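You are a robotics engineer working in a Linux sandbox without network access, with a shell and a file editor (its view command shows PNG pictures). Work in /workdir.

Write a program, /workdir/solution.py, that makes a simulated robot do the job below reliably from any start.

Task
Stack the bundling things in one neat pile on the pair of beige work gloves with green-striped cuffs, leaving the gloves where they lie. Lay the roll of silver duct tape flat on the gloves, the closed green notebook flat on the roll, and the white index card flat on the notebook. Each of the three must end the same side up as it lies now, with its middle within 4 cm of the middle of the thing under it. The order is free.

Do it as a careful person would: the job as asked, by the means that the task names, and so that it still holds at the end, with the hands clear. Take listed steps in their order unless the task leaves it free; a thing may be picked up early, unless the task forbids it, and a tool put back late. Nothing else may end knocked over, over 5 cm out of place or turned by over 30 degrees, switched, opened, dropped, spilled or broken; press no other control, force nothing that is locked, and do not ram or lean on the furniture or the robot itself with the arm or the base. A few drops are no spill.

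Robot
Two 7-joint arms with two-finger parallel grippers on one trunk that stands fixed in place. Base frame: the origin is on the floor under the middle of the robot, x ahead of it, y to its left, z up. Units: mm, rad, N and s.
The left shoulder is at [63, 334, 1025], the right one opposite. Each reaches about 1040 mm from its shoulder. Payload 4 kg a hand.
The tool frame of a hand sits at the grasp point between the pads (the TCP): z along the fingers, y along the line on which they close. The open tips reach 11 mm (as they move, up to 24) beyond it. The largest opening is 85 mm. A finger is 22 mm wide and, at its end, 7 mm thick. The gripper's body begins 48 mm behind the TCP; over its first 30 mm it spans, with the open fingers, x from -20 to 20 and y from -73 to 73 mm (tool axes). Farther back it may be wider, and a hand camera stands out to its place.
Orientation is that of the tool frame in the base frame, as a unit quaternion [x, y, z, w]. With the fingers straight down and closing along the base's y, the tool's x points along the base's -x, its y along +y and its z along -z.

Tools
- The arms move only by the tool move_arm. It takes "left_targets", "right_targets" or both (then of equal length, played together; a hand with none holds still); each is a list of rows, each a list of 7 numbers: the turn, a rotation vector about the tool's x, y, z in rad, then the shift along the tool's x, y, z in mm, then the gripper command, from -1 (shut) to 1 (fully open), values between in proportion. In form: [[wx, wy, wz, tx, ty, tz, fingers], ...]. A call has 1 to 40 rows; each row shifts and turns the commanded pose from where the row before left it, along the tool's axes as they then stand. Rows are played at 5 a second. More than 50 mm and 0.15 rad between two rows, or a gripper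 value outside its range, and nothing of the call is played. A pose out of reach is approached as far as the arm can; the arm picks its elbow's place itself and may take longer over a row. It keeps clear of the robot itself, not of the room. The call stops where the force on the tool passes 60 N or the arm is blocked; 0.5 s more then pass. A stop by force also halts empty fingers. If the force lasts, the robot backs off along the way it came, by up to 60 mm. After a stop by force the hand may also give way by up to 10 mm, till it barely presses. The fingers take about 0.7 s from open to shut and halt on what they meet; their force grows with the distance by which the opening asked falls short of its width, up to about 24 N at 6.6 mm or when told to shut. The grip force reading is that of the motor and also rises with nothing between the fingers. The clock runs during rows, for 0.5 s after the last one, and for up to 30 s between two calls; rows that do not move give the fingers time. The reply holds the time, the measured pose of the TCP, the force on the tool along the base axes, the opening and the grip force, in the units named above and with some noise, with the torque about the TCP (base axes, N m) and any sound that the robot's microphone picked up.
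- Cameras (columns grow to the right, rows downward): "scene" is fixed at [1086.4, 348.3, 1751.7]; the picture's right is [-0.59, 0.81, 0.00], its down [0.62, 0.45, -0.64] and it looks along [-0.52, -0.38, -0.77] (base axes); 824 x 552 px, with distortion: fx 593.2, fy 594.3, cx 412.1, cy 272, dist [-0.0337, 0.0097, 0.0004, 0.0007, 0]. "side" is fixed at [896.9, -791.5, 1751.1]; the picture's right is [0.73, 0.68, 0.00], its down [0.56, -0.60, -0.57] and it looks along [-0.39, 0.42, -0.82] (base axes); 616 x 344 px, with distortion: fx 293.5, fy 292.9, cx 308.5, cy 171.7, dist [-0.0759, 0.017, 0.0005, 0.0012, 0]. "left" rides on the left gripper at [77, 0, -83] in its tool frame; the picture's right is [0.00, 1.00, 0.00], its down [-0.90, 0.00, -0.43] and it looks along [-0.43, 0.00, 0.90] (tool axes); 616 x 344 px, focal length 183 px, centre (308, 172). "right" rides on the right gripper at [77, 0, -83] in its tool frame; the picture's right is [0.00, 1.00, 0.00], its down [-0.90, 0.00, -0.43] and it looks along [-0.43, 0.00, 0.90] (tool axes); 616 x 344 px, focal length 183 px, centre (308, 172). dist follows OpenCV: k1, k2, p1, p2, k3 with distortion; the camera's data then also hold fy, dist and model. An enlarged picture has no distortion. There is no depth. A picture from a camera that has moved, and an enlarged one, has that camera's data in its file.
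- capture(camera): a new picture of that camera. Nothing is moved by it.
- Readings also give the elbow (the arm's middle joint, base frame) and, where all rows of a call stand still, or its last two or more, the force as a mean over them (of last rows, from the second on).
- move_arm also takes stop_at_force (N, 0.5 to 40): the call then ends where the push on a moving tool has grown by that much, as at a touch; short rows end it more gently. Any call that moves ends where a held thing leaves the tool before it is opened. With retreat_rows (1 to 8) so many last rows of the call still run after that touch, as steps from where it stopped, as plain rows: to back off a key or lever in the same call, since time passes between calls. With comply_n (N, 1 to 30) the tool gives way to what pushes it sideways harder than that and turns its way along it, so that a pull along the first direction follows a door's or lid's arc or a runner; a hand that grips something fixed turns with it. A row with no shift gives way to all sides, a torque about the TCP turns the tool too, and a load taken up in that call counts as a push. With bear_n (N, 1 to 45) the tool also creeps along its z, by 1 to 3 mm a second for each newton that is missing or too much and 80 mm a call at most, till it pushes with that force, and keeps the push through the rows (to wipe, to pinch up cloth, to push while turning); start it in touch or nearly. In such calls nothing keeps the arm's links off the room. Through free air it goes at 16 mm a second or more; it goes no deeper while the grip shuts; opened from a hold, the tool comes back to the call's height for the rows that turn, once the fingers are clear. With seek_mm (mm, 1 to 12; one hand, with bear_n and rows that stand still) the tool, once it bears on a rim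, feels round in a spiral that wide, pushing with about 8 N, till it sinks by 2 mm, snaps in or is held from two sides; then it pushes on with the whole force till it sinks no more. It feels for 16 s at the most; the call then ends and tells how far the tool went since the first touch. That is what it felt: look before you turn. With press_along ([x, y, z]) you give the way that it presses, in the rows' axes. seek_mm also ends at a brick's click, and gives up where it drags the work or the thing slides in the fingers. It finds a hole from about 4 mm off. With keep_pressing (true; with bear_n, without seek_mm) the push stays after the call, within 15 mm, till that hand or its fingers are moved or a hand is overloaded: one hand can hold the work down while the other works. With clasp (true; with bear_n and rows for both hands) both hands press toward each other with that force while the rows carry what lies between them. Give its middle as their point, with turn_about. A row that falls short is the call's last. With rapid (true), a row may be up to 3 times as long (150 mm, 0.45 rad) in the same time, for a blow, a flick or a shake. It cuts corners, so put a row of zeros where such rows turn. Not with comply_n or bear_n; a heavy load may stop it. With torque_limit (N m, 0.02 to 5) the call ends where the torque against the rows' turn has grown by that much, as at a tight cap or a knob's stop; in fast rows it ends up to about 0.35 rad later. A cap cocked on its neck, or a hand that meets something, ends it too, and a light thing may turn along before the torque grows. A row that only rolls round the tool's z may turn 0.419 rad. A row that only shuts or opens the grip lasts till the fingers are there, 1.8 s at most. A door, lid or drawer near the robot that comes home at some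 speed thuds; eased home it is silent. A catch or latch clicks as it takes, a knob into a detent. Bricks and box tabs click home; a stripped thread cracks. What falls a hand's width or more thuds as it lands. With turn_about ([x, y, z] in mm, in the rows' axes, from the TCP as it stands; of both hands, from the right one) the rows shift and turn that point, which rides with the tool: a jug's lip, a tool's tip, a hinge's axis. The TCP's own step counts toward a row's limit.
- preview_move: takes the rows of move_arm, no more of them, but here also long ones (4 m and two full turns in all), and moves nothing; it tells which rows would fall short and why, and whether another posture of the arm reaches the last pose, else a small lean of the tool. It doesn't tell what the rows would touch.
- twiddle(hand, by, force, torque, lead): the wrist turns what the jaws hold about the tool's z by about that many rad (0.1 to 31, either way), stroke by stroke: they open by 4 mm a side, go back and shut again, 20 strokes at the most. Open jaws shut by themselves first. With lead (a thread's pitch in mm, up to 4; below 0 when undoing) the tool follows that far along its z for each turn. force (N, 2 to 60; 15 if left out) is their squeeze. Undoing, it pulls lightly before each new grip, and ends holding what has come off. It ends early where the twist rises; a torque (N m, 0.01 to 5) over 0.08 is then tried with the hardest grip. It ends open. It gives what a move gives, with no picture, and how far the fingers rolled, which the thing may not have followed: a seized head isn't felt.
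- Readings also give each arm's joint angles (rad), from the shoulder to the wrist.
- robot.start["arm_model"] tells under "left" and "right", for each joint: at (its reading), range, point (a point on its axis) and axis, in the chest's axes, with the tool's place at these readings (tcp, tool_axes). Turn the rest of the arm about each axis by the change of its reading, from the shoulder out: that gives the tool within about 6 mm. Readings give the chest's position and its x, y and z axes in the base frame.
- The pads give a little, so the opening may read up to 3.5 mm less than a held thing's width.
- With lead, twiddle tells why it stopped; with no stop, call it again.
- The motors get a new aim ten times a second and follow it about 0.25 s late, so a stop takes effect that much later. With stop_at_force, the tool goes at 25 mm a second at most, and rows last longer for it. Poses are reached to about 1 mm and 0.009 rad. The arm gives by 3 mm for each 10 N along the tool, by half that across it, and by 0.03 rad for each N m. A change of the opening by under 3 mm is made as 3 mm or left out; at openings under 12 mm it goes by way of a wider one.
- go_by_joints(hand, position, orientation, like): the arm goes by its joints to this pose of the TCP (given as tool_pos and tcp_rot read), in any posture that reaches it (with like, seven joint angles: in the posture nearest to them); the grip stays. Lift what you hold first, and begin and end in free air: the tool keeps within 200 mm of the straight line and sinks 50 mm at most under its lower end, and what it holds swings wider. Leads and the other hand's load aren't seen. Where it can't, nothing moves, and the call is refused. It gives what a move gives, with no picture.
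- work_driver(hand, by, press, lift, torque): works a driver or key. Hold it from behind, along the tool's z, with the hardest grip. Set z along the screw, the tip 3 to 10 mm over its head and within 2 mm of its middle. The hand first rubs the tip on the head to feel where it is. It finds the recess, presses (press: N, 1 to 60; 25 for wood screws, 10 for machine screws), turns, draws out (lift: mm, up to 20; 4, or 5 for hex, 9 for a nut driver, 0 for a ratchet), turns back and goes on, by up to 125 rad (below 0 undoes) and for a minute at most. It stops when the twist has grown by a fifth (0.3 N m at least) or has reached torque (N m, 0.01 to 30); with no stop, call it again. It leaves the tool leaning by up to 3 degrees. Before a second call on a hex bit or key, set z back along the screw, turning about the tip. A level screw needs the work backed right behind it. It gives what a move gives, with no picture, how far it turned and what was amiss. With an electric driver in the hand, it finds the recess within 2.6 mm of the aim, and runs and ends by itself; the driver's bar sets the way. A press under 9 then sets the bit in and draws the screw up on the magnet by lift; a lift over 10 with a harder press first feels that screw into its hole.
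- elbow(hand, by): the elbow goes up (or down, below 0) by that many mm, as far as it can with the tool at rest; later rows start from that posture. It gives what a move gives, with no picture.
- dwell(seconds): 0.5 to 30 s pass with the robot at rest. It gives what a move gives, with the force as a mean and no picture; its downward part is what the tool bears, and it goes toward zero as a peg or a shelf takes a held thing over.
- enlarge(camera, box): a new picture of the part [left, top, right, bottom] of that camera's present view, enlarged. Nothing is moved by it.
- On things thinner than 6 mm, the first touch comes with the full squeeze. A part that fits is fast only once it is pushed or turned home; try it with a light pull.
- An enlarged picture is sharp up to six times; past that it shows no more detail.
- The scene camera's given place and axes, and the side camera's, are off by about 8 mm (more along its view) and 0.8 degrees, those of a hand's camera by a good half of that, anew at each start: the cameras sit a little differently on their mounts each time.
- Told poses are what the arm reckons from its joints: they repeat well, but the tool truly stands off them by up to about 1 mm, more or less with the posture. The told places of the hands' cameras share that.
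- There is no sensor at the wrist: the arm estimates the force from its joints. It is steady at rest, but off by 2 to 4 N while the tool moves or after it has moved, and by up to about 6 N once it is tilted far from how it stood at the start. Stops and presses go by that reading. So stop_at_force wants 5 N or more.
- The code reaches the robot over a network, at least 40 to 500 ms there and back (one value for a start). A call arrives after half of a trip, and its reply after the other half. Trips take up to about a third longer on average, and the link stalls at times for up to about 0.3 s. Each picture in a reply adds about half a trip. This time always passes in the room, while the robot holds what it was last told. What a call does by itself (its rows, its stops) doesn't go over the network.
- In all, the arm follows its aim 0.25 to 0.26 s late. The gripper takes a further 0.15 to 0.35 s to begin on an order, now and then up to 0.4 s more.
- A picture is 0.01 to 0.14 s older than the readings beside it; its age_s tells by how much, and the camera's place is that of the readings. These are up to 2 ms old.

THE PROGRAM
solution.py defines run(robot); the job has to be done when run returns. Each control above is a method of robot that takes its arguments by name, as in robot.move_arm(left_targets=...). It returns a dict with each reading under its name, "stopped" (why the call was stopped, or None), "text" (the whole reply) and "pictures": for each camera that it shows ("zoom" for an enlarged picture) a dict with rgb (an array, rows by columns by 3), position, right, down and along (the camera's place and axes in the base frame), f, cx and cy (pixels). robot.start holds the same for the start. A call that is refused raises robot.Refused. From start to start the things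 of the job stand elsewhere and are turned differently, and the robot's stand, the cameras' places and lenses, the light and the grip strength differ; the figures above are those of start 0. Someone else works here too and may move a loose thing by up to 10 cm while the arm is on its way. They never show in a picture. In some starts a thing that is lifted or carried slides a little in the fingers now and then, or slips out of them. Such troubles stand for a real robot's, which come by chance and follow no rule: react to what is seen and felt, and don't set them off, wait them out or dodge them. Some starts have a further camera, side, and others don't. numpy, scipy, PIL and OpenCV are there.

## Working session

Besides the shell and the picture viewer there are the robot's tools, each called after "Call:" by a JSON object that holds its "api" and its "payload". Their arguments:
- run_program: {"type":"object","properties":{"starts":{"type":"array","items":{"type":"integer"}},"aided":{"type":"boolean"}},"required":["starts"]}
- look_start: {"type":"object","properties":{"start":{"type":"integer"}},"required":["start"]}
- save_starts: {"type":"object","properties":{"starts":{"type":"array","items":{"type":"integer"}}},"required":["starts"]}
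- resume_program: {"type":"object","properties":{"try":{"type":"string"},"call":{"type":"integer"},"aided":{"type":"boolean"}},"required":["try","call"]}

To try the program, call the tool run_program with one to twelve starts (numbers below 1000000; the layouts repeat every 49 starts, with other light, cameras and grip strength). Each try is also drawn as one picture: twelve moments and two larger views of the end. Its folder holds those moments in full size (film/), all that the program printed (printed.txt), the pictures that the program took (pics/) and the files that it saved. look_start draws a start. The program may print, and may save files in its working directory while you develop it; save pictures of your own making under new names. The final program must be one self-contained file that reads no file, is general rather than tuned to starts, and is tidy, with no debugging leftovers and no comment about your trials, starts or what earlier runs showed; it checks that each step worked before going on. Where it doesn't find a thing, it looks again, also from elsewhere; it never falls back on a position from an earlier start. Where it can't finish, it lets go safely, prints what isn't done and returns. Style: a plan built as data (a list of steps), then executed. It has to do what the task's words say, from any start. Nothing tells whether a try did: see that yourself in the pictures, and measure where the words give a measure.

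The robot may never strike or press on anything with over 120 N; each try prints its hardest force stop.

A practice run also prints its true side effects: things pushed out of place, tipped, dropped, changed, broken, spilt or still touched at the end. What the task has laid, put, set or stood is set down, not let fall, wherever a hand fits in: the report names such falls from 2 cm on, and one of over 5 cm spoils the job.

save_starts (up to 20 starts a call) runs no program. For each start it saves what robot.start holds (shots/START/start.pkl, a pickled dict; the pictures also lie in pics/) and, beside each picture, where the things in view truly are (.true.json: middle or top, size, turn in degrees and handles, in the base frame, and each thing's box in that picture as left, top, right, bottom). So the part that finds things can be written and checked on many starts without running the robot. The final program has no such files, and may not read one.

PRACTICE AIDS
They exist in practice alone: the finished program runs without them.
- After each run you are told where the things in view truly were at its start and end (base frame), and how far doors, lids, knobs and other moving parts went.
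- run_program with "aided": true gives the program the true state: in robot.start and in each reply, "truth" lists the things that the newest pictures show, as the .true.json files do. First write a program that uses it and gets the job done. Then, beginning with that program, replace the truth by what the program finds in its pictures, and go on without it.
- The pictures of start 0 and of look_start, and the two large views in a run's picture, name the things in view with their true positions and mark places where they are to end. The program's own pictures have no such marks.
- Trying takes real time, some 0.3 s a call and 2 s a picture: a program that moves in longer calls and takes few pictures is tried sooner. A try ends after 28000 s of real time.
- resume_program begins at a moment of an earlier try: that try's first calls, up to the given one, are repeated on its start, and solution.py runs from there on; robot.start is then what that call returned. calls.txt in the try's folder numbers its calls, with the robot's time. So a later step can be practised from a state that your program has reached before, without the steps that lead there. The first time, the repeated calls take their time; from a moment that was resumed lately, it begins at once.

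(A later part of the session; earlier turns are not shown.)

View /workdir/runs/031_start9/film.png

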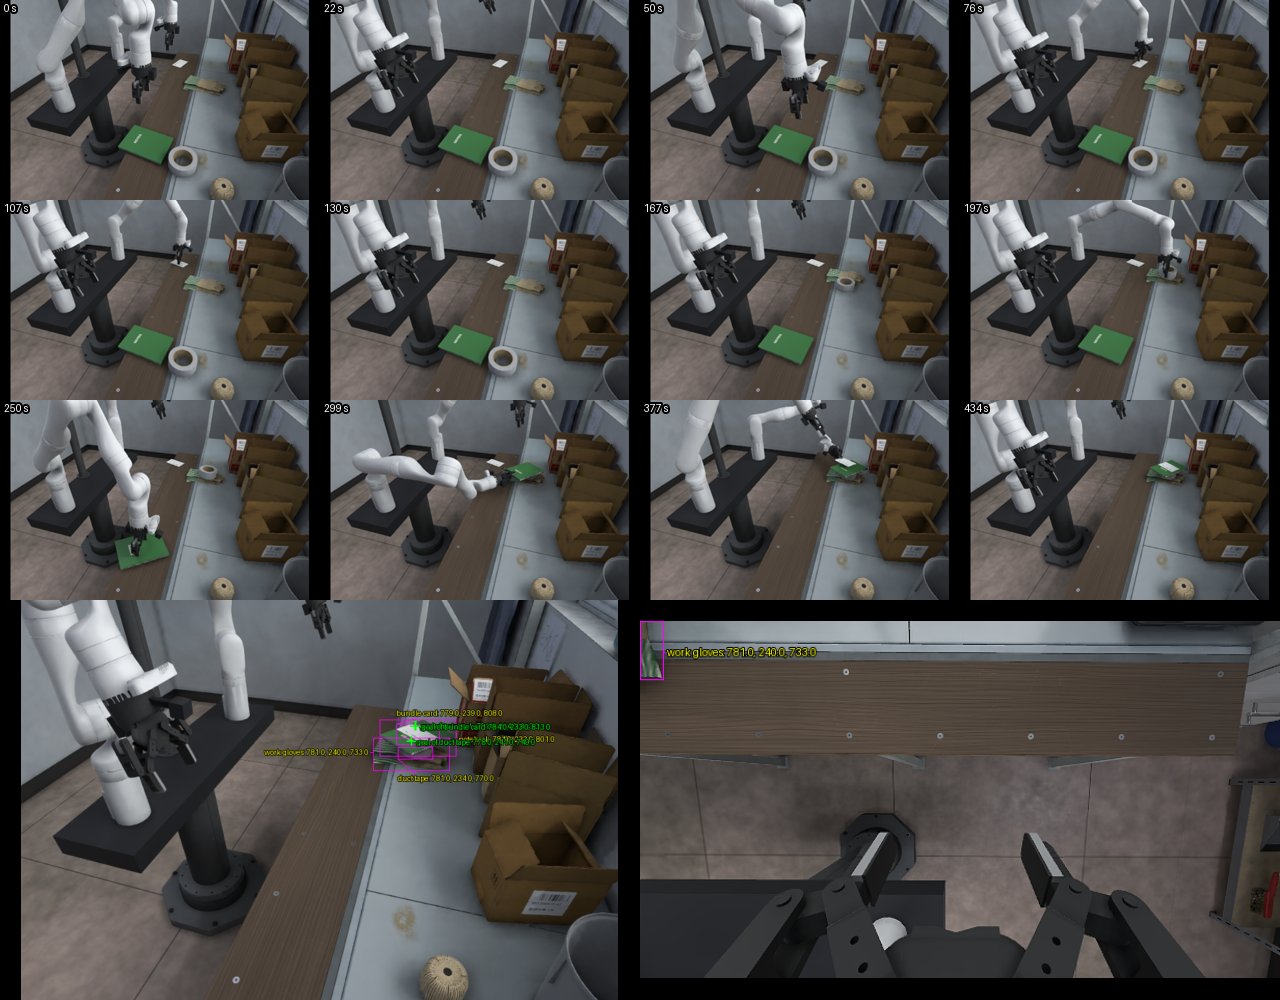

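```bash
cd /workdir/dev; wc -l *.py; cat p5_job.py
```

```text
    29 c1.py
    19 c2.py
    54 e1.py
   109 e2.py
    25 e3.py
    35 e4.py
    31 e5.py
     8 ed.py
    74 exp_base.py
    18 f1.py
    10 f2.py
  1064 final.py
    19 g1.py
    15 g2.py
    19 geo.py
    15 k1.py
    20 k2.py
    20 k3.py
    13 l1.py
    11 l2.py
    59 lib_motion.py
   111 lib_view.py
     9 m1.py
    25 m2.py
    13 m3.py
    12 m4.py
    28 nl.py
    14 o1.py
    24 p10_drop.py
    29 p11_card.py
    35 p12_nb.py
    72 p1_base.py
    58 p2_things.py
   204 p3_see.py
   174 p4_move.py
   498 p5_job.py
    58 p6_plan.py
    55 p9_dev.py
    18 sheet.py
    10 sl.py
    25 sv.py
    18 sv2.py
    24 t2.py
    15 tab.py
     9 v1.py
    15 w1.py
  3220 total

# ---------------------------------------------------------------- the job

SURVEY = ((520 + 350j, 1230, 0, 28), (660 + 260j, 1100, -70, 8), (700 + 440j, 1050, 0, 8), (660 + 380j, 1100, 70, 8))
BELOW = {TAPE: GLOVES, NOTEBOOK: TAPE, CARD: NOTEBOOK}
PILE_TOP = {GLOVES: BENCH + 26, TAPE: BENCH + 74, NOTEBOOK: BENCH + 87, CARD: BENCH + 89}
SURE_FIT = {GLOVES: 0.5, TAPE: 0.6, NOTEBOOK: 0.42, CARD: 0.62}
CLEAR = BENCH + 160
PILE_DEPTH = 315.0
WALL = 48.0
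SAFE_TILT = rad(32)


@dataclass(frozen=True)
class Handling:
    """How a flat thing is slid to the edge, pinched there and laid."""
    side: str  # the hand that does it
    spread: float  # the opening of the fingers that press on it
    berths: tuple  # the stretch of the edge where the level hand has room
    lane: float  # how far behind the edge it is turned
    inset: float  # how far behind the edge its middle ends
    yaw: float  # the way its length points there
    skew: float  # the angle from the level hand's heading to its length
    bite: float  # how far the fingers reach over it
    held: float  # the least opening that shows it in the fingers
    margin: float  # the room between the lower finger and what it is laid on
    sink: float  # how far the hand may go on below the height at which it should touch


HANDLING = {
    NOTEBOOK: Handling("right", OPEN, (-640, -370), lane=75, inset=41, yaw=rad(38), skew=0.0, bite=32, held=7.0,
                       margin=6, sink=10),
    CARD: Handling("left", 36, (320, 510), lane=55, inset=23, yaw=rad(-23), skew=rad(20), bite=17, held=0.8,
                   margin=12, sink=-3),
}


def gap(points, thing, pose):
    """How far points lie outside a thing's outline."""
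    if thing is TAPE:
        return np.abs(points - pose.place) - thing.width / 2
    local = (points - pose.place) * unit(-pose.yaw)
    dx, dy = np.abs(local.real) - thing.length / 2, np.abs(local.imag) - thing.width / 2
    return np.hypot(np.maximum(dx, 0), np.maximum(dy, 0)) + np.minimum(np.maximum(dx, dy), 0)


def border(thing, pose, margin=0, step=8):
    """Points round a flat thing, a margin outside it."""
    return pose.place + outline(box(thing.length + 2 * margin, thing.width + 2 * margin), step)[0] * unit(pose.yaw)


class Job:
    """What is known of the bench, and the actions of the plan."""

    def __init__(self, robot):
        self.robot = robot
        readings = dict(robot.start)
        self.arms = {side: Arm(robot, readings, side) for side in ("left", "right")}
        self.pictures = {}
        self.edges = {}
        self.poses = {}
        self.load = None
        self.way_back = []

    # Getting about

    @property
    def edge(self):
        return float(np.mean(list(self.edges.values())))

    def other(self, arm):
        return next(each for each in self.arms.values() if each is not arm)

    def nearest(self, place):
        return min(self.arms.values(), key=lambda arm: abs(place - flat(arm.shoulder)))

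    def rise(self, arm):
        """Up to a height that clears the pile, and out from under the flaps of the cartons at the back."""
        x, y, z = arm.point
        if z < CLEAR - 5:
            arm.move(np.array([min(x, self.edge + 270), y, CLEAR]), step=25)

    def descend(self, arm, point, axes, opening):
        """Down to a point over a thing, coming from the front where the cartons are near."""
        if point[0] > self.edge + 280 and arm.point[2] > CLEAR:
            arm.move(np.array([self.edge + 250, point[1], point[2] + 50]), axes, opening=opening)
        arm.move(point, axes, step=30, opening=opening)

    def park(self, arm):
        """Brings an arm to its home, pointing down, and undoes the twist that its upper arm gathers on its ways."""
        if arm.level:
            arm.follow([(at(flat(arm.point), arm.level_home[0][2]), arm.axes)], 30)
            arm.move(*arm.level_home)
        elif np.linalg.norm(arm.point - arm.home[0]) > 10:
            self.rise(arm)
            arm.move(*arm.home, opening=OPEN)
        if arm.level or abs(arm.joints[2]) > 0.45:
            arm.swing(level=False)

    def look_at(self, arm, place, top):
        """Brings a hand's camera over a place and takes a picture."""
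        if not self.other(arm).level:
            self.park(self.other(arm))
        if arm.level:
            self.park(arm)
        self.rise(arm)
        heading = np.clip(arm.bearing(place), -0.6, 0.6)
        back = max(10, abs(place - flat(arm.shoulder)) - 700, place.real - self.edge - 260)
        pose = camera_pose(place - back * unit(heading), top + 380, heading, np.arctan2(back, 380) + rad(6))
        arm.move(*pose, opening=OPEN)
        return arm.view()

    # Finding

    def survey_pose(self, arm, place, z, heading, tilt):
        return camera_pose(complex(place.real, arm.sign * place.imag), z, arm.sign * rad(heading), rad(tilt))

    def anywhere(self, view, thing):
        """The best match on the whole bench."""
        top = BENCH + thing.height
        yaws = np.arange(0, thing.period, rad(10 if thing is GLOVES else 6))
        return match(view, thing, top, complex(self.edge, -830), complex(self.edge + 480, 680), 4.0, yaws)

    def near(self, view, thing, place, radius, tops, yaws, in_sight):
        """The best match near a place, at the likeliest of some heights."""
        cover = self.poses[TAPE] if thing is GLOVES else None
        found = [search(view, thing, top, place, radius, yaws, in_sight=in_sight, cover=cover) for top in tops]
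        return max(found, key=lambda pose: pose.fit)

    def note(self, thing, pose):
        """Takes a match for the thing's pose if it is a sure one, and tells whether it is."""
        if pose.fit > SURE_FIT[thing]:
            self.poses[thing] = pose
        return pose.fit > SURE_FIT[thing]

    def survey(self):
        """Takes pictures of the bench with both hands from a few lookouts."""
        for arm in self.arms.values():
            arm.swing(level=False)
        for arm in self.arms.values():
            arm.fingers(OPEN)
            self.pictures[arm] = [arm.picture()]
            for lookout in SURVEY:
                arm.move(*self.survey_pose(arm, *lookout))
                self.pictures[arm].append(arm.picture())
            arm.move(*arm.home)

    def take_stock(self):
        """Finds the edge and the things in those pictures, and corrects each hand camera by them."""
        for arm, pictures in self.pictures.items():
            self.edges[arm] = find_edge([arm.view(pictures[1])], lattice(450 - 700j, 950 + 550j, 2.0))
            arm.gains = colour_gains(pictures[1], self.edges[arm])
        overviews = [arm.view(picture) for arm, pictures in self.pictures.items() for picture in pictures[:2]]
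        for thing in (GLOVES, TAPE, NOTEBOOK, CARD):
            self.poses[thing] = max((self.anywhere(view, thing) for view in overviews), key=lambda pose: pose.fit)
        for arm, pictures in self.pictures.items():
            middle = 300 * arm.sign
            places = lattice(complex(self.edge - 20, middle - 450), complex(self.edge + 420, middle + 450), 2.0)
            bare = np.all([gap(places, thing, self.poses[thing]) > 20 + thing.height
                           for thing in (GLOVES, TAPE, NOTEBOOK)], axis=0)
            arm.fix = calibrate(pictures, places, bare)
            bare &= gap(places, CARD, self.poses[CARD]) > 10
            self.edges[arm] = find_edge([arm.view(picture) for picture in pictures], places, bare)
        if np.ptp(list(self.edges.values())) > 8:
            raise Trouble("the two hands disagree on where the edge is")

    def guesses(self, thing):
        """Where a thing may be: where it was last, then wherever the fixed cameras and the lookouts suggest."""
        yield self.poses[thing]
        for camera in ("scene", "side"):
            if camera in self.robot.start["pictures"]:
                picture = self.robot.capture(camera=camera)["pictures"][camera]
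                yield self.anywhere(View(picture, gains=colour_gains(picture, self.edge)), thing)
        for arm in self.arms.values():
            for each in self.arms.values():
                self.park(each)
            yield self.anywhere(arm.view(), thing)
            arm.move(*self.survey_pose(arm, *SURVEY[0]))
            yield self.anywhere(arm.view(), thing)

    def find(self, thing, arm=None):
        """Looks at a thing from close by, seeking it if need be, and notes its pose."""
        for guess in self.guesses(thing):
            view = self.look_at(arm or self.nearest(guess.place), guess.place, guess.top)
            yaws = np.arange(0, thing.period, rad(5))
            pose = self.near(view, thing, guess.place, 150, self.heights(thing), yaws, 0.75)
            if thing in BELOW and pose.fit < 0.9 and gap(pose.place, GLOVES, self.poses[GLOVES]) < thing.length / 2:
                leaning = search_leaning(view, thing, pose)
                pose = leaning if leaning.fit > pose.fit + 0.1 else pose
            if self.note(thing, pose):
                return pose
        raise Trouble(f"the {thing.name} cannot be found")

    def heights(self, thing):
        """Where a thing's top may be: on the bench, on the gloves or in its place in the pile."""
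        if thing is GLOVES:
            return [BENCH + 18]
        return sorted({BENCH + thing.height, PILE_TOP[GLOVES] + thing.height, PILE_TOP[thing]})

    def still_there(self, arm, thing, radius=12):
        """Checks from where the hand is that a thing lies as noted, and notes it more closely."""
        noted = self.poses[thing]
        yaws = [0.0] if thing is TAPE else noted.yaw + rad(np.arange(-30, 31, 5))
        return self.note(thing, self.near(arm.view(), thing, noted.place, radius, [noted.top], yaws, 0.35))

    def offset(self, thing):
        return abs(self.poses[thing].place - self.poses[BELOW[thing]].place)

    def on_pile(self, thing):
        pose, below = self.poses[thing], BELOW[thing]
        return not pose.leans and pose.top > PILE_TOP[thing] - 10 and gap(pose.place, below, self.poses[below]) < 10

    def spot_for(self, thing):
        """Where a thing's middle is to go: over the one under it, a little nearer if the cartons are close."""
        place = self.poses[BELOW[thing]].place
        return place if thing is CARD else place - np.clip(place.real - self.edge - PILE_DEPTH, 0, 10)

    # Holding

    def take_hold(self, arm, thing, least):
        arm.fingers(0)
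        if arm.opening < least:
            raise Trouble(f"the fingers missed the {thing.name}")
        self.load, self.way_back = (arm, thing, least), [(arm.point, arm.axes)]

    def carry(self, point, axes=None, step=15.0):
        """Moves with the held thing, keeping track of its pose."""
        arm, thing, least = self.load
        pose, before, axes_before = self.poses[thing], arm.point, arm.axes
        try:
            arm.move(point, axes, step)
        finally:
            turn = np.angle(flat((arm.axes @ axes_before.T)[:, 0]))
            place = flat(arm.point) + (pose.place - flat(before)) * unit(turn)
            self.poses[thing] = Pose(place, pose.yaw + turn, pose.top + arm.point[2] - before[2])
        if arm.opening < least:
            raise Trouble(f"the {thing.name} slipped out of the fingers")
        self.way_back.append((arm.point, arm.axes))

    def release(self, opening):
        arm, self.load = self.load[0], None
        arm.fingers(opening)
        arm.move(arm.point - 60 * arm.axes[:, 2], step=12)

    def recover(self):
        """Sets what is still held back where it was taken from, lets go and parks both arms."""
        if self.load:
            arm, thing, least = self.load
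            if arm.opening >= least and not arm.follow(self.way_back[:0:-1], 15):
                arm.feel(self.way_back[0][0])
            self.release(48)
        for arm in self.arms.values():
            if arm.level and arm.point[2] < PILE_TOP[CARD] + 15:
                arm.fingers(40)
                arm.move(arm.point - 50 * arm.axes[:, 2], step=12)
            self.park(arm)

    # The tape

    def tape_tilt(self, arm, place, goal):
        return np.maximum(arm.lean(place, BENCH + 35), arm.lean(goal, PILE_TOP[TAPE]))

    def relay(self, arm, goal):
        """A free place to slide the tape to, from which one hand can take it to the goal with little tilt."""
        start = self.poses[TAPE].place
        places = lattice(complex(self.edge + 90, start.imag - 200), complex(start.real + 1, start.imag + 400), 20)
        places = places.ravel()
        paths = start + np.linspace(0.2, 1, 15) * (places[:, None] - start)
        room = np.min([gap(paths, thing, self.poses[thing]) for thing in self.poses if thing is not TAPE], axis=(0, 2))
        onward = np.min([self.tape_tilt(each, places, goal) for each in self.arms.values()], axis=0)
        cost = (np.abs(places - start) + 20 * np.maximum(TAPE.width / 2 + 15 - room, 0)
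                + 2000 * np.maximum(np.maximum(onward, arm.lean(places, BENCH + 35)) - SAFE_TILT + rad(5), 0))
        return places[np.argmin(cost)]

    def grip_tape(self, arm, tilt):
        """Takes the tape by the side of its wall that has more room; returns that side, or None if it has moved."""
        tape = self.poses[TAPE]
        heading = arm.bearing(tape.place)

        def room(side):
            finger = tape.place + 80j * side * unit(heading)
            gaps = [gap(finger, thing, self.poses[thing]) for thing in (GLOVES, NOTEBOOK)]
            return min(gaps + [25]) - 0.01 * abs(finger.imag)

        side = max((1, -1), key=room)
        axes = hand_axes(heading, tilt)
        wall = WALL * 1j * side * unit(heading)
        self.descend(arm, at(tape.place + wall, tape.top - 13) - 65 * axes[:, 2], axes, 48)
        if not (tape.leans or self.still_there(arm, TAPE)):
            return None
        grip = at(self.poses[TAPE].place + wall, tape.top - 13)
        arm.move(grip - 55 * axes[:, 2], axes)
        if arm.feel(grip, force=9) and arm.point[2] > tape.top - 5:
            arm.move(arm.point - 40 * axes[:, 2])
            return None
        self.take_hold(arm, TAPE, 12)
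        return side

    def lay_tape(self):
        for _ in range(6):
            self.find(TAPE)
            self.find(GLOVES)
            tape = self.poses[TAPE]
            if self.on_pile(TAPE) and self.offset(TAPE) < 24:
                return
            goal = self.spot_for(TAPE)
            arm = min(self.arms.values(), key=lambda each: self.tape_tilt(each, tape.place, goal))
            direct = self.tape_tilt(arm, tape.place, goal) <= SAFE_TILT or tape.top > BENCH + TAPE.height
            if not direct:
                arm = self.nearest(tape.place)
                goal = self.relay(arm, goal)
            tilt = float(self.tape_tilt(arm, tape.place, goal))
            tape = self.find(TAPE, arm)
            side = self.grip_tape(arm, tilt)
            if side is None:
                continue
            grip = arm.point
            heading = arm.bearing(goal)
            over = goal + WALL * 1j * side * unit(heading)
            landing = grip[2] - tape.top + (PILE_TOP[TAPE] if direct else BENCH + TAPE.height)
            height = landing + (14 if direct else 3) + (20 if tape.leans else 0)
            self.carry(at(flat(grip), height), step=10)
            self.carry(at(over, height), hand_axes(heading, tilt))
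            arm.feel(at(over, landing - 12), step=2)
            self.release(45)
        raise Trouble("the tape does not come to lie on the middle of the gloves")

    # The notebook and the card

    def stroke(self, arm, thing, path, turn=0.0):
        """Presses on a thing's middle and slides it along a path, turning it on the way."""
        pose = self.poses[thing]
        tilt = float(arm.lean(np.r_[pose.place, path], pose.top + 25).max())
        if pose.place.real > self.edge + 280:
            tilt = max(tilt, rad(24))
        heading = arm.bearing(pose.place) if tilt else -turn / 2
        self.descend(arm, at(pose.place, pose.top + 48), hand_axes(heading, tilt), HANDLING[thing].spread)
        on_it = arm.feel(at(pose.place, pose.top - 5)) and self.still_there(arm, thing)
        if on_it:
            shares = np.arange(1, len(path) + 1) / len(path)
            slip = pose.place - self.poses[thing].place
            poses = [(at(place + slip, arm.point[2]), hand_axes(heading + share * turn, tilt))
                     for place, share in zip(path, shares)]
            arm.rub(poses, 12)
            self.poses[thing] = Pose(flat(arm.point) - slip, pose.yaw + 0.8 * turn, pose.top)
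        arm.move(at(flat(arm.point), pose.top + 60), step=20)
        if not (on_it and self.still_there(arm, thing, 35)):
            self.find(thing, arm)

    def push_off(self, arm, thing, from_bench):
        """Pushes a thing that leans on the pile down by its edge, since fingers that press on it there only slide.
        The push begins either on the gloves, behind the raised end, or on the bench beside them."""
        pose, gloves, below = self.poses[thing], self.poses[GLOVES], BELOW[thing]
        around = border(thing, pose, 16 + thing.height)
        ways, off_gloves = unit(np.angle(pose.place - around)), gap(around, GLOVES, gloves)
        crowded = np.maximum(24 - gap(around, below, self.poses[below]), from_bench * (16 - off_gloves))
        over_edge = self.edge + 60 - (pose.place + 60 * ways).real
        cost = off_gloves + np.abs(around - gloves.place) + 10 * (np.maximum(crowded, 0) + np.maximum(over_edge, 0))
        start = around[np.argmin(cost)]
        path = start + ways[np.argmin(cost)] * np.arange(0, 90 + 2 * thing.height, 10)
        path = np.minimum(path.real, self.edge + PILE_DEPTH) + 1j * path.imag
        to_pile = min(circle(1.0), key=lambda way: gap(start + way, below, self.poses[below]))
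        slant = rad(10) * to_pile + arm.lean(path - 55 * to_pile, CLEAR).max() * unit(arm.bearing(start))
        axes = hand_axes(np.angle(slant), abs(slant), np.angle(slant / to_pile))
        tip = TIP * axes[:, 2]
        self.descend(arm, at(start, PILE_TOP[thing] + 20) - tip, axes, 12)
        arm.feel(at(start, BENCH + 5) - tip, step=3)
        arm.follow([(point - tip, axes) for point in at(path, arm.point[2] + tip[2] + 1.5)], 6, stop_at_force=12)
        self.poses[thing] = pose._replace(place=pose.place + (path[-1] - start) / 2)
        self.find(thing, arm)

    def turning_spot(self, thing):
        """A place near the edge where a thing can be turned without meeting the gloves."""
        handling = HANDLING[thing]
        spots = self.edge + handling.lane + 1j * np.arange(*handling.berths, 10)
        room = gap(spots + 18, GLOVES, self.poses[GLOVES]) - np.hypot(thing.length, thing.width) / 2 - 18
        return spots[np.argmin(np.abs(spots - self.poses[thing].place) + 30 * np.maximum(25 - room, 0))]

    def toward(self, thing, spot):
        """The end of the next straight stroke on a way to a spot that keeps clear of the gloves."""
        pose = self.poses[thing]
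        low, high = sorted((pose.place.imag, spot.imag))
        depth = max(pose.place.real, self.edge + 300)
        vias = np.r_[spot, lattice(complex(spot.real, low - 60), complex(depth, high + 60), 30).ravel()][:, None]
        shares = np.linspace(0.1, 1, 10)
        paths = np.hstack([pose.place + shares * (vias - pose.place), vias + shares * (spot - vias)])
        body = border(thing, pose, step=25) - pose.place
        room = gap(paths[..., None] + body, GLOVES, self.poses[GLOVES]).min(axis=2)
        legs = np.abs(vias - pose.place)[:, 0], np.abs(spot - vias)[:, 0]
        cost = legs[0] + 1.05 * legs[1] + 5 * np.maximum(15 - room, 0).sum(axis=1) + 1000 * (legs[0] < 30)
        step = vias[np.argmin(cost), 0] - pose.place
        return pose.place + step * min(1, 140 / abs(step))

    def slide_to_edge(self, thing):
        """Brings a thing to overhang the edge, with its length along the way that the level hand comes."""
        handling = HANDLING[thing]
        arm = self.arms[handling.side]
        self.find(thing, arm)
        for attempt in range(16):
            pose, spot = self.poses[thing], self.turning_spot(thing)
            turn = wrap(handling.yaw - pose.yaw, np.pi)
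            short = pose.place.real - self.edges[arm] - handling.inset
            if pose.top > BENCH + thing.height:
                self.push_off(arm, thing, from_bench=thing is NOTEBOOK or attempt % 2)
            elif abs(pose.place.imag - spot.imag) > 35 or pose.place.real > spot.real + 45:
                self.stroke(arm, thing, [self.toward(thing, spot)])
            elif abs(turn) < rad(7) and abs(short) < 3.5:
                return
            elif abs(turn) < rad(7):
                self.stroke(arm, thing, [pose.place - short - np.sign(short) * GIVE])
            elif pose.place.real < spot.real - 12:
                self.stroke(arm, thing, [spot])
            else:
                # A pressed thing turns with the fingers only while it slides, so it is led round in small circles.
                turn = np.clip(turn, -rad(50), rad(50))
                loops = 1 if abs(turn) < rad(28) else 2
                shares = np.arange(1, 12 * loops + 1) / (12 * loops)
                path = pose.place + shares * (spot - pose.place) + 18 * (1 - unit(2 * np.pi * loops * shares))
                self.stroke(arm, thing, path, 1.1 * turn)
        raise Trouble(f"the {thing.name} does not come to the edge")

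    def pick_up(self, thing):
        """Pinches the overhanging end by its faces and lifts the thing, in over the bench as far as the pile allows."""
        handling = HANDLING[thing]
        arm, pose = self.arms[handling.side], self.poses[thing]
        heading = wrap(pose.yaw, np.pi) - handling.skew
        ahead, axes, z = unit(heading), arm.level_axes(heading), BENCH + thing.height / 2
        to_end = thing.length / 2 / np.cos(handling.skew)
        to_edge = (pose.place.real - self.edges[arm] + 4 + FINGER / 2 * abs(ahead.imag)) / ahead.real
        grip = pose.place - (max(to_end - handling.bite, to_edge) + TIP) * ahead
        ready = pose.place - (to_end + 18 + TIP) * ahead
        room = gap(border(thing, pose), BELOW[thing], self.poses[BELOW[thing]]).min()
        self.park(arm)
        arm.swing(level=True)
        arm.move(at(ready, BENCH + 130), axes, opening=thing.height + 32)
        arm.move(at(ready, z), axes, step=25)
        arm.move(at(ready + 6 * ahead, z), axes)
        if arm.feel(at(grip, z)):
            arm.move(arm.point - 4 * axes[:, 2])
        self.take_hold(arm, thing, handling.held)
        self.carry(at(grip, z + 16), step=6)
        self.carry(at(grip + np.clip(room - 15, 0, 60) * ahead, BENCH + 96), step=10)

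    def bring_over(self, thing, yaw, height, step):
        """Carries the held thing to a height over its place in the pile, or as near to that place as leaves
        the lower finger beside what it is to lie on."""
        arm, pose, below = self.load[0], self.poses[thing], BELOW[thing]
        turn = wrap(yaw - pose.yaw, np.pi)
        heading = np.angle(flat(arm.axes[:, 2])) + turn
        places = self.spot_for(thing) - (pose.place - flat(arm.point)) * unit(turn) - np.arange(120) * unit(yaw)
        corners = places[:, None] + (TIP + np.array([0.5j, -0.5j]) * FINGER) * unit(heading)
        clear = gap(corners, below, self.poses[below]).min(axis=1) > HANDLING[thing].margin
        z = self.poses[below].top + height + thing.height / 2
        if z > arm.point[2] + 2:
            self.carry(at(flat(arm.point), z), step=10)
        self.carry(at(places[np.argmax(clear)], z), arm.level_axes(heading), step)

    def lay(self, thing):
        """Lays the held thing on the pile; the other hand's camera shows how it sits in the fingers."""
        arm = self.load[0]
        yaw = rad(50)
        if thing is CARD:
            yaw = np.clip(wrap(self.poses[NOTEBOOK].yaw - rad(50), np.pi) - rad(40), rad(-55), rad(-25))
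        self.bring_over(thing, yaw, 20, step=15)
        self.still_there(self.other(arm), thing, 45)
        self.bring_over(thing, yaw, 10, step=5)
        arm.feel(arm.point - (10 + HANDLING[thing].sink) * UP, step=1.5, force=5)
        self.release(thing.height + 26)

    def watch_pile(self, thing):
        """Looks again at what a thing is to lie on, with the camera that will watch it being laid."""
        below = BELOW[thing]
        self.find(below, self.other(self.arms[HANDLING[thing].side]))
        if not self.on_pile(below) or self.offset(below) > 30:
            raise Trouble(f"the {below.name} no longer lies in its place")

    def centre(self, thing):
        """Checks that a thing lies on the pile, and slides it to the middle."""
        self.park(self.arms[HANDLING[thing].side])
        for _ in range(4):
            arm = self.nearest(self.poses[BELOW[thing]].place)
            if thing is CARD:
                self.find(NOTEBOOK, arm)
            self.find(thing, arm)
            if not self.on_pile(thing):
                raise Trouble(f"the {thing.name} does not lie on the {BELOW[thing].name}")
            if self.offset(thing) < (14 if thing is CARD else 22):
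                return
            self.stroke(arm, thing, [self.poses[BELOW[thing]].place])
        raise Trouble(f"the {thing.name} does not come to the middle")

    def finish(self):
        """Parks both arms and checks the whole pile as it was last seen."""
        self.recover()
        for thing, below in BELOW.items():
            if not self.on_pile(thing) or self.offset(thing) > 35:
                raise Trouble(f"the {thing.name} is off the middle of the {below.name}")
```

```bash
cd /workdir/dev; cat p1_base.py p4_move.py p6_plan.py
```

```text
"""Pile the duct tape, the notebook and the index card on the work gloves.

The tape is carried by its wall. The notebook and the card cannot be pinched where they lie, so each is slid part
way over the bench's front edge and taken by its faces with a level hand.

Lengths are in mm and angles in rad. Places on the bench are complex numbers, x + iy in the base frame.
"""
from copy import copy
from dataclasses import dataclass
from functools import partial
from itertools import combinations, product
from typing import Callable, NamedTuple

import cv2
import numpy as np
from numpy.lib.stride_tricks import sliding_window_view
from scipy.optimize import least_squares
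from scipy.spatial.transform import Rotation as Rot

BENCH = 720.0
PLANK = 198.5
GREY = np.array([0.93, 1.0, 1.02])
OPEN = 85.0
UP = np.array([0.0, 0.0, 1.0])
rad = np.radians


class Trouble(Exception):
    """A step did not go as it should."""


def unit(angle):
    return np.exp(1j * angle)


def wrap(angle, period=2 * np.pi):
    return (angle + period / 2) % period - period / 2


def flat(point):
    return point[..., 0] + 1j * point[..., 1]


def at(place, z):
    return np.stack(np.broadcast_arrays(np.real(place), np.imag(place), z), axis=-1).astype(float)


def ramp(value, low, high):
    return np.clip((value - low) / (high - low), 0, 1)


def lattice(corner, opposite, step):
    return np.arange(corner.real, opposite.real, step)[:, None] + 1j * np.arange(corner.imag, opposite.imag, step)


def box(length, width):
    return np.array([1 + 1j, -1 + 1j, -1 - 1j, 1 - 1j]).real * length / 2 + 0.5j * width * np.array([1, 1, -1, -1])


def circle(radius, count=36):
    return radius * unit(np.arange(count) * 2 * np.pi / count)


def outline(corners, step=8):
    """Points along a closed polygon, and its direction at each."""
    points, directions = [], []
    for a, b in zip(corners, np.roll(corners, -1)):
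        count = max(1, round(abs(b - a) / step))
        points.extend(a + (b - a) * (np.arange(count) + 0.5) / count)
        directions.extend([np.angle(b - a)] * count)
    return np.array(points), np.array(directions)


# ---------------------------------------------------------------- moving

DOWN_POSTURE = np.array([0.0, 0.5, 0.0, 1.4, 0.0, 1.2, 0.0])
LEVEL_POSTURE = np.array([-1.0, 1.4, 0.0, 1.7, 1.8, -1.5, 1.6])
CAMERA = np.array([77.0, 0.0, -83.0])
TIP = 24.0
FINGER = 22.0
HAND = 309.5
GIVE = 3.0
REACH = 712.0


def hand_axes(heading, tilt, roll=0.0):
    """Tool axes for fingers that lean by tilt from straight down toward heading; at roll 0 the camera is on top."""
    z = at(np.sin(tilt) * unit(heading), -np.cos(tilt))
    x = at(np.cos(tilt) * unit(heading), np.sin(tilt))
    return np.column_stack([x, np.cross(z, x), z]) @ Rot.from_rotvec([0, 0, roll]).as_matrix()


def camera_pose(place, z, heading, tilt):
    """The tool pose that brings the hand's camera to this point."""
    axes = hand_axes(heading, tilt)
    return at(place, z) - axes @ CAMERA, axes


class Chain:
    """An arm's kinematics."""

    def __init__(self, model, chest):
        self.rest = np.array(model["at"])
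        self.low, self.high = np.array(model["range"]).T
        self.pivots, self.hinges = np.array(model["point"]) + chest, np.array(model["axis"])
        self.tcp, self.tool = np.array(model["tcp"]) + chest, np.array(model["tool_axes"]).T

    def forward(self, joints):
        turn, shift, pivots, hinges = np.eye(3), np.zeros(3), [], []
        spins = Rot.from_rotvec(self.hinges * (joints - self.rest)[:, None]).as_matrix()
        for pivot, hinge, spin in zip(self.pivots, self.hinges, spins):
            pivots.append(turn @ pivot + shift)
            hinges.append(turn @ hinge)
            turn, shift = turn @ spin, shift + turn @ (pivot - spin @ pivot)
        return turn @ self.tcp + shift, turn @ self.tool, np.array(pivots), np.array(hinges)

    def solve(self, point, axes, joints):
        """Joint angles for a tool pose, found from the given ones; None if there are none."""
        for _ in range(80):
            tcp, tool, pivots, hinges = self.forward(joints)
            miss = np.r_[(point - tcp) / 300, Rot.from_matrix(axes @ tool.T).as_rotvec()]
            jacobian = np.vstack([np.cross(hinges, tcp - pivots).T / 300, hinges.T])
            step = jacobian.T @ np.linalg.solve(jacobian @ jacobian.T + 1e-3 * np.eye(6), miss)
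            step -= 0.5 * joints[2] * (np.eye(7) - np.linalg.pinv(jacobian) @ jacobian)[2]
            joints = np.clip(joints + step * 0.4 / max(np.abs(step).max(), 0.4), self.low + 0.08, self.high - 0.08)
            if np.abs(step).max() < 1e-3:
                break
        return joints if np.linalg.norm(miss) < 4e-3 else None


class Arm:
    """An arm with its hand and camera. The hand either points down or is level, each in a posture of its own."""

    def __init__(self, robot, readings, side):
        self.robot, self.readings, self.side = robot, readings, side
        self.sign = 1 if side == "left" else -1
        self.chain = Chain(readings["arm_model"][side], np.array(readings["chest position"]))
        self.shoulder = self.chain.pivots[1]
        self.home = camera_pose(430 + 500j * self.sign, 1150, 0, rad(20))
        self.level_home = at(400 + 560j * self.sign, 920), self.level_axes(-self.sign * rad(40))
        self.fix, self.gains = np.zeros(6), 1.0
        self.asked = OPEN
        self.level = False

    @property
    def point(self):
        return np.array(self.readings[f"{self.side}_tool_pos"], float)

    @property
    def axes(self):
        return Rot.from_quat(self.readings[f"{self.side}_tcp_rot"]).as_matrix()

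    @property
    def opening(self):
        return self.readings[f"{self.side}_opening"]

    @property
    def joints(self):
        return self.readings[f"{self.side}_joint angles"]

    def level_axes(self, heading):
        return hand_axes(heading, np.pi / 2, self.sign * np.pi / 2)

    def bearing(self, place):
        return np.angle(place - flat(self.shoulder))

    def lean(self, place, z):
        """The least tilt at which the hand, pointing down and away from the shoulder, reaches a point."""
        tilts = rad(np.arange(0, 71))
        out = np.abs(place - flat(self.shoulder))[..., None] - HAND * np.sin(tilts)
        within = np.hypot(out, z + HAND * np.cos(tilts) - self.shoulder[2]) < REACH
        return np.where(within, tilts, np.pi / 2).min(axis=-1)

    def call(self, control, **arguments):
        try:
            reply = control(**arguments)
        except self.robot.Refused as refusal:
            raise Trouble(f"the {self.side} arm refused: {refusal}") from None
        self.readings.update(reply)
        return reply

    def play(self, rows, **options):
        """Plays rows with the opening last asked for; returns why they were stopped, or None."""
        rows = [[float(value) for value in (*row, 2 * self.asked / OPEN - 1)] for row in rows]
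        for first in range(0, len(rows), 40):
            targets = {f"{self.side}_targets": rows[first:first + 40]}
            stopped = self.call(self.robot.move_arm, **targets, **options)["stopped"]
            if stopped:
                return stopped
        return None

    def follow(self, poses, step, **options):
        """Goes in straight lines through tool poses; returns why it was stopped, or None."""
        rows, point, axes = [], self.point, self.axes
        for goal, goal_axes in poses:
            twist = Rot.from_matrix(axes.T @ goal_axes).as_rotvec()
            count = int(max(np.linalg.norm(goal - point) / step, np.linalg.norm(twist) * 300 / max(step, 20))) + 1
            for k in range(count):
                midway = axes @ Rot.from_rotvec(twist * k / count).as_matrix()
                rows.append(np.r_[twist, midway.T @ (goal - point)] / count)
            point, axes = goal, goal_axes
        return self.play(rows, **options)

    def move(self, point, axes=None, step=40.0, opening=None):
        self.asked = self.asked if opening is None else opening
        pose = point, self.axes if axes is None else axes
        # A hand that comes off what it pressed on ends short by the arm's give, and open fingers can then read
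        # as a lost hold. Both are made good by going on.
        for _ in range(3):
            stopped = self.follow([pose], step)
            if not stopped and np.linalg.norm(self.point - point) < 10:
                return
            if stopped and not (self.asked > 0 and "left the tool" in stopped):
                break
        raise Trouble(f"the {self.side} hand did not get there: {stopped or 'out of reach'}")

    def feel(self, point, step=5.0, force=6.0):
        """Moves gently toward a point; tells whether it met something on the way."""
        return bool(self.follow([(point, self.axes)], step, stop_at_force=force))

    def rub(self, poses, step):
        """Builds up a downward push and goes through poses with it, so that what lies under the fingers comes along."""
        self.follow([(self.point, self.axes)] * 4 + poses, step, bear_n=11, press_along=(-UP @ self.axes).tolist())

    def fingers(self, opening):
        self.asked = opening
        self.play(np.zeros((4, 6)))

    def swing(self, level):
        """Goes by its joints to the home of one of the two postures."""
        point, axes = self.level_home if level else self.home
        posture = LEVEL_POSTURE if level else DOWN_POSTURE
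        joints = self.chain.solve(point, axes, posture)
        self.call(self.robot.go_by_joints, hand=self.side, position=point.tolist(),
                  orientation=Rot.from_matrix(axes).as_quat().tolist(),
                  like=(posture if joints is None else joints).tolist())
        if np.linalg.norm(self.point - point) > 10:
            raise Trouble(f"the {self.side} arm did not change its posture")
        self.level = level

    def picture(self):
        return self.call(self.robot.capture, camera=self.side)["pictures"][self.side]

    def view(self, picture=None):
        return View(picture or self.picture(), self.fix, self.opening, self.gains)


# ---------------------------------------------------------------- the plan

class Step(NamedTuple):
    """An action that raises Trouble unless it worked, when it can be left out, and where to go on after trouble."""
    name: str
    action: Callable
    unless: Callable = bool
    again_from: str = None


def build_plan(job):
    plan = [
        Step("look over the bench", job.survey),
        Step("make out the edge and the things", job.take_stock, again_from="look over the bench"),
        Step("find the gloves", partial(job.find, GLOVES)),
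        Step("get the card ready at the edge", partial(job.slide_to_edge, CARD)),
        Step("lay the tape on the gloves", job.lay_tape),
    ]
    for thing, redo_below in ((NOTEBOOK, "lay the tape on the gloves"), (CARD, "find the notebook")):
        first, below, lying = f"find the {thing.name}", BELOW[thing].name, partial(job.on_pile, thing)
        plan += [
            Step(first, partial(job.find, thing)),
            Step(f"slide the {thing.name} over the edge", partial(job.slide_to_edge, thing), lying, first),
            Step(f"look at the {below}", partial(job.watch_pile, thing), lying, redo_below),
            Step(f"pick up the {thing.name}", partial(job.pick_up, thing), lying, first),
            Step(f"lay the {thing.name} on the {below}", partial(job.lay, thing), lying, first),
            Step(f"centre the {thing.name}", partial(job.centre, thing), again_from=first),
        ]
    return plan + [Step("bring the hands clear and check the pile", job.finish, again_from="find the notebook")]


def execute(plan, job, spare_tries=8):
    names = [step.name for step in plan]
    index = 0
    while index < len(plan):
        step = plan[index]
        try:
            if not step.unless():
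                step.action()
            index += 1
        except (Trouble, ValueError) as trouble:
            print(f"Trouble in '{step.name}': {trouble}")
            try:
                job.recover()
            except Trouble as further:
                print(f"Trouble in letting go: {further}")
            if spare_tries == 0:
                print("Not done: " + "; ".join(names[index:]))
                return
            spare_tries -= 1
            index = names.index(step.again_from or step.name)
    print("Done: the tape, the notebook and the card lie on the gloves.")


def run(robot):
    job = Job(robot)
    execute(build_plan(job), job)
```

```bash
cd /workdir/runs; ls | tail -12; d=$(ls -d 031*start9* | head -1); echo $d; ls $d; cat $d/printed.txt | head -40; sed -n 1,200p $d/log.txt | cut -c1-220 | grep -n -i -B14 -A6 "left the tool" | head -80; cat /workdir/dev/p9_dev.py
```

```text
029_start27
030_start14
030_start23
030_start27
031_start1
031_start17
031_start3
031_start34
031_start38
031_start6
031_start7
031_start9
031_start9
calls.txt
film
film.png
log.txt
near.pkl
pics
printed.txt
solution.py
Trouble in 'lay the tape on the gloves': the right hand did not get there: stopped in row 40 (right hand): the held thing left the tool; the commanded pose is now the measured one
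Done: the tape, the notebook and the card lie on the gloves.
40-#49 119s r move<look_at<find<lay_tape p=[ 658.9 -472.6 1055.9] z=[ 12.3  -2.8 -99.2] F=[-0.1 -1.1  0.7] o=85.2 elb=1352 q=[-0.1  0.7  0.3  0.9 -0.2  1.5  0.1] 
41-SEE#50 tape find<lay_tape (738,-492) 2d top=768 fit=0.99 e=(1,-1,-1) z=720-768 t=0  
42-#51 122s r move<park<look_at<find<lay_tape p=[ 386.2 -499.  1044.2] z=[ 35.   -0.1 -93.7] F=[ 2.  -1.4  1. ] o=85.2 elb=1445 q=[-0.4 -0.1  0.3  2.  -0.2  0.9  0.8] 
43-#52 126s l move<look_at<find<lay_tape p=[ 680.9  154.4 1018.8] z=[ 22.5  -5.8 -97.3] F=[-0.5 -0.8  0.3] o=84.8 elb=1354 q=[ 0.2  0.7 -0.1  1.   0.1  1.2 -0. ] 
44-SEE#53 gloves find<lay_tape (783,124) -11d top=738 fit=0.74 e=(-1,-2,-2) z=720-746 t=0  
45-#54 130s l move<park<look_at<find<lay_tape p=[ 385.4  501.2 1042.2] z=[ 35.4  -1.1 -93.5] F=[ 0.4 -1.2  0.2] o=84.8 elb=1445 q=[-0.5 -0.   0.2  2.  -0.3  0.9  0.8] 
46-#55 133s r move<look_at<find<lay_tape p=[ 664.2 -474.7 1056.8] z=[ 12.9  -3.  -99.1] F=[1.  0.5 1. ] o=85.2 elb=1349 q=[-0.1  0.7  0.3  0.9 -0.2  1.5  0.1] 
47-SEE#56 tape find<lay_tape (738,-492) 2d top=768 fit=0.96 e=(1,-1,-1) z=720-768 t=0  
48-#57 138s r move<descend<grip_tape<lay_tape p=[ 718.9 -438.3  811. ] z=[ 45.4 -11.2 -88.4] F=[0.2 0.3 1.2] o=48.4 elb=1311 q=[-0.   0.8  0.2  1.6 -0.3  0.3  0.1] 
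49-SEE#58 tape still_there<grip_tape< (739,-492) -2d top=768 fit=1.02 e=(2,-1,-0) z=720-768 t=0  
50-#59 140s r move<grip_tape<lay_tape p=[ 725.1 -440.   803.9] z=[ 45.9 -10.3 -88.2] F=[-0.7 -0.3  1.4] o=48.4 elb=1305 q=[-0.1  0.8  0.1  1.6 -0.3  0.3  0.1] 
51-#60 143s r feel<grip_tape<lay_tape p=[ 748.9 -445.1  754.3] z=[ 45.9 -10.4 -88.3] F=[ 1.7 -1.1  2.3] o=48.4 elb=1263 q=[-0.1  1.   0.1  1.5 -0.3  0.2  0.1] 
52-#61 145s r fingers<take_hold<grip_tape<lay_tape p=[ 748.9 -445.2  755. ] z=[ 45.9 -10.4 -88.3] F=[ 0.5 -1.9  3.1] o=22.3 elb=1264 q=[-0.1  1.   0.1  1.5 -0.3  0.2  0.1] 
53-#62 147s r move<carry<lay_tape p=[ 749.5 -445.4  794.7] z=[ 46.1 -10.3 -88.2] F=[ 1.   0.5 -0.7] o=22.3 elb=1287 q=[-0.1  0.9  0.2  1.5 -0.3  0.3  0.1] 
54:#63 157s r move<carry<lay_tape p=[755.2 149.6 793.7] z=[ 39.7  24.5 -88.5] F=[ 1.5 -0.9  2. ] o=0.0 elb=1157 q=[ 0.7  1.2  0.2  0.6 -0.2  0.8 -0. ] STOP stopped in row 40 (right hand): the held thing left the tool; the c
55:RECOVER the right hand did not get there: stopped in row 40 (right hand): the held thing left the tool; the commanded pose is now the measured one
56-#64 159s r fingers<release<recover<_recover p=[755.  149.9 794.1] z=[ 39.7  24.3 -88.5] F=[ 1.5 -0.7  2. ] o=48.0 elb=1157 q=[ 0.7  1.2  0.2  0.6 -0.2  0.8 -0. ] 
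57-#65 161s r move<release<recover<_recover p=[731.1 135.4 846.6] z=[ 39.7  24.3 -88.5] F=[ 1.  -0.6  0.8] o=48.0 elb=1217 q=[ 0.7  1.1  0.2  0.8 -0.2  0.8  0. ] 
58-#66 162s r move<rise<park<recover<_recover p=[731.3 134.8 880.6] z=[ 39.7  24.3 -88.5] F=[ 0.7 -1.   1.5] o=48.0 elb=1230 q=[ 0.7  1.1  0.2  0.8 -0.2  0.8 -0. ] 
59-#67 167s r move<park<recover<_recover p=[ 384.1 -500.  1044.2] z=[ 34.8   0.6 -93.7] F=[ 1.1 -0.1  0.8] o=84.8 elb=1445 q=[-0.1 -0.1  0.5  2.  -0.2  0.9  0.8] 
60-#68 170s r swing<park<recover<_recover p=[ 386.  -500.3 1045.9] z=[ 34.7  -0.1 -93.8] F=[-0.1 -0.6  1.6] o=84.8 elb=1445 q=[-0.5 -0.   0.1  2.  -0.3  0.9  0.8] 
61-#69 173s l move<look_at<find<lay_tape p=[ 676.5  141.9 1086.5] z=[ 23.2  -6.9 -97. ] F=[-0.2 -0.9  1. ] o=84.8 elb=1357 q=[ 0.2  0.7 -0.1  0.8  0.1  1.4 -0. ] 


# ---- development logging
import sys, traceback
np.set_printoptions(precision=1, suppress=True, linewidth=200)
_log = open("log.txt", "w")
_T = {}
def _say(*a):
    print(*a, file=_log, flush=True)
def _who():
    return "<".join(f.name for f in traceback.extract_stack()[::-1] if f.name not in ("_who", "_call", "play", "follow", "execute", "run", "<module>", "_near", "_note", "<listcomp>", "<lambda>", "_run_code", "_run_module_as_main", "main"))[:48]
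_NAMES = {"gloves": "work gloves", "tape": "duct tape", "notebook": "notebook", "card": "bundle card"}
_old_call = Arm.call
_n = [0]
def _call(self, control, **a):
    r = _old_call(self, control, **a)
    _n[0] += 1
    for t in r.get("truth") or []:
        _T[t["name"]] = t
    if "camera" not in a:
        g = lambda k: np.array(r[f"{self.side}_{k}"])
        _say(f"#{_n[0]} {r['clock']:.0f}s {self.side[0]} {_who()} p={self.point} z={100*self.axes[:,2]} F={g('ft_force')} o={self.opening} elb={g('elbow')[2]:.0f} q={g('joint angles')} {'STOP ' + r['stopped'][:90] if r['stopped'] else ''}")
    return r
Arm.call = _call
_old_near = Job.near
import pickle
_pk = open("near.pkl", "wb")
_last = {}
def _near(self, *a):
    _last["a"] = a
    return _old_near(self, *a)
_old_note = Job.note
def _note(self, thing, p):
    view, thing, place, radius, tops, yaws, in_sight = _last["a"]; keep = SURE_FIT[thing]
    _old_note(self, thing, p)
    t = _T.get(_NAMES[thing.name]); s = ""
    if t:
        c = complex(*t["centre"][:2]); y = rad(t["yaw"])
        if thing is NOTEBOOK: c += 3.5 * unit(y); y += np.pi / 2
        s = f"e=({(p.place-c).real:.0f},{(p.place-c).imag:.0f},{np.degrees(wrap(p.yaw-y, thing.period)):.0f}) z={t['foot_top_z'][0]:.0f}-{t['foot_top_z'][1]:.0f} t={t['tilt']}"
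    _say(f"SEE#{_n[0]} {thing.name} {_who()[:22]} ({p.place.real:.0f},{p.place.imag:.0f}) {np.degrees(wrap(p.yaw, thing.period)):.0f}d top={p.top:.0f} fit={p.fit:.2f}", s, "LEAN" if p.leans else "", "" if p.fit > keep else "REJECT")
    pickle.dump(dict(n=_n[0], view={**view.__dict__, "picture": {**view.picture, "rgb": cv2.imencode(".png", view.picture["rgb"])[1]}}, thing=thing.name, place=place, radius=radius, tops=tops, yaws=yaws, in_sight=in_sight, truth=dict(_T), poses={k.name: tuple(v) for k, v in self.poses.items()}, got=tuple(p)), _pk); _pk.flush()
    return p.fit > keep
Job.near = _near
Job.note = _note
_old_survey = Job.take_stock
def _survey(self):
    _old_survey(self)
    _say("EDGES", list(self.edges.values()), [a.fix * [1, 1, 1, 57, 57, 57] for a in self.arms.values()], {t.name: (np.round(p.place), round(float(p.fit), 2)) for t, p in self.poses.items()})
Job.take_stock = _survey
_old_recover = Job.recover
def _recover(self):
    _say("RECOVER", sys.exc_info()[1])
    _old_recover(self)
Job.recover = _recover
```

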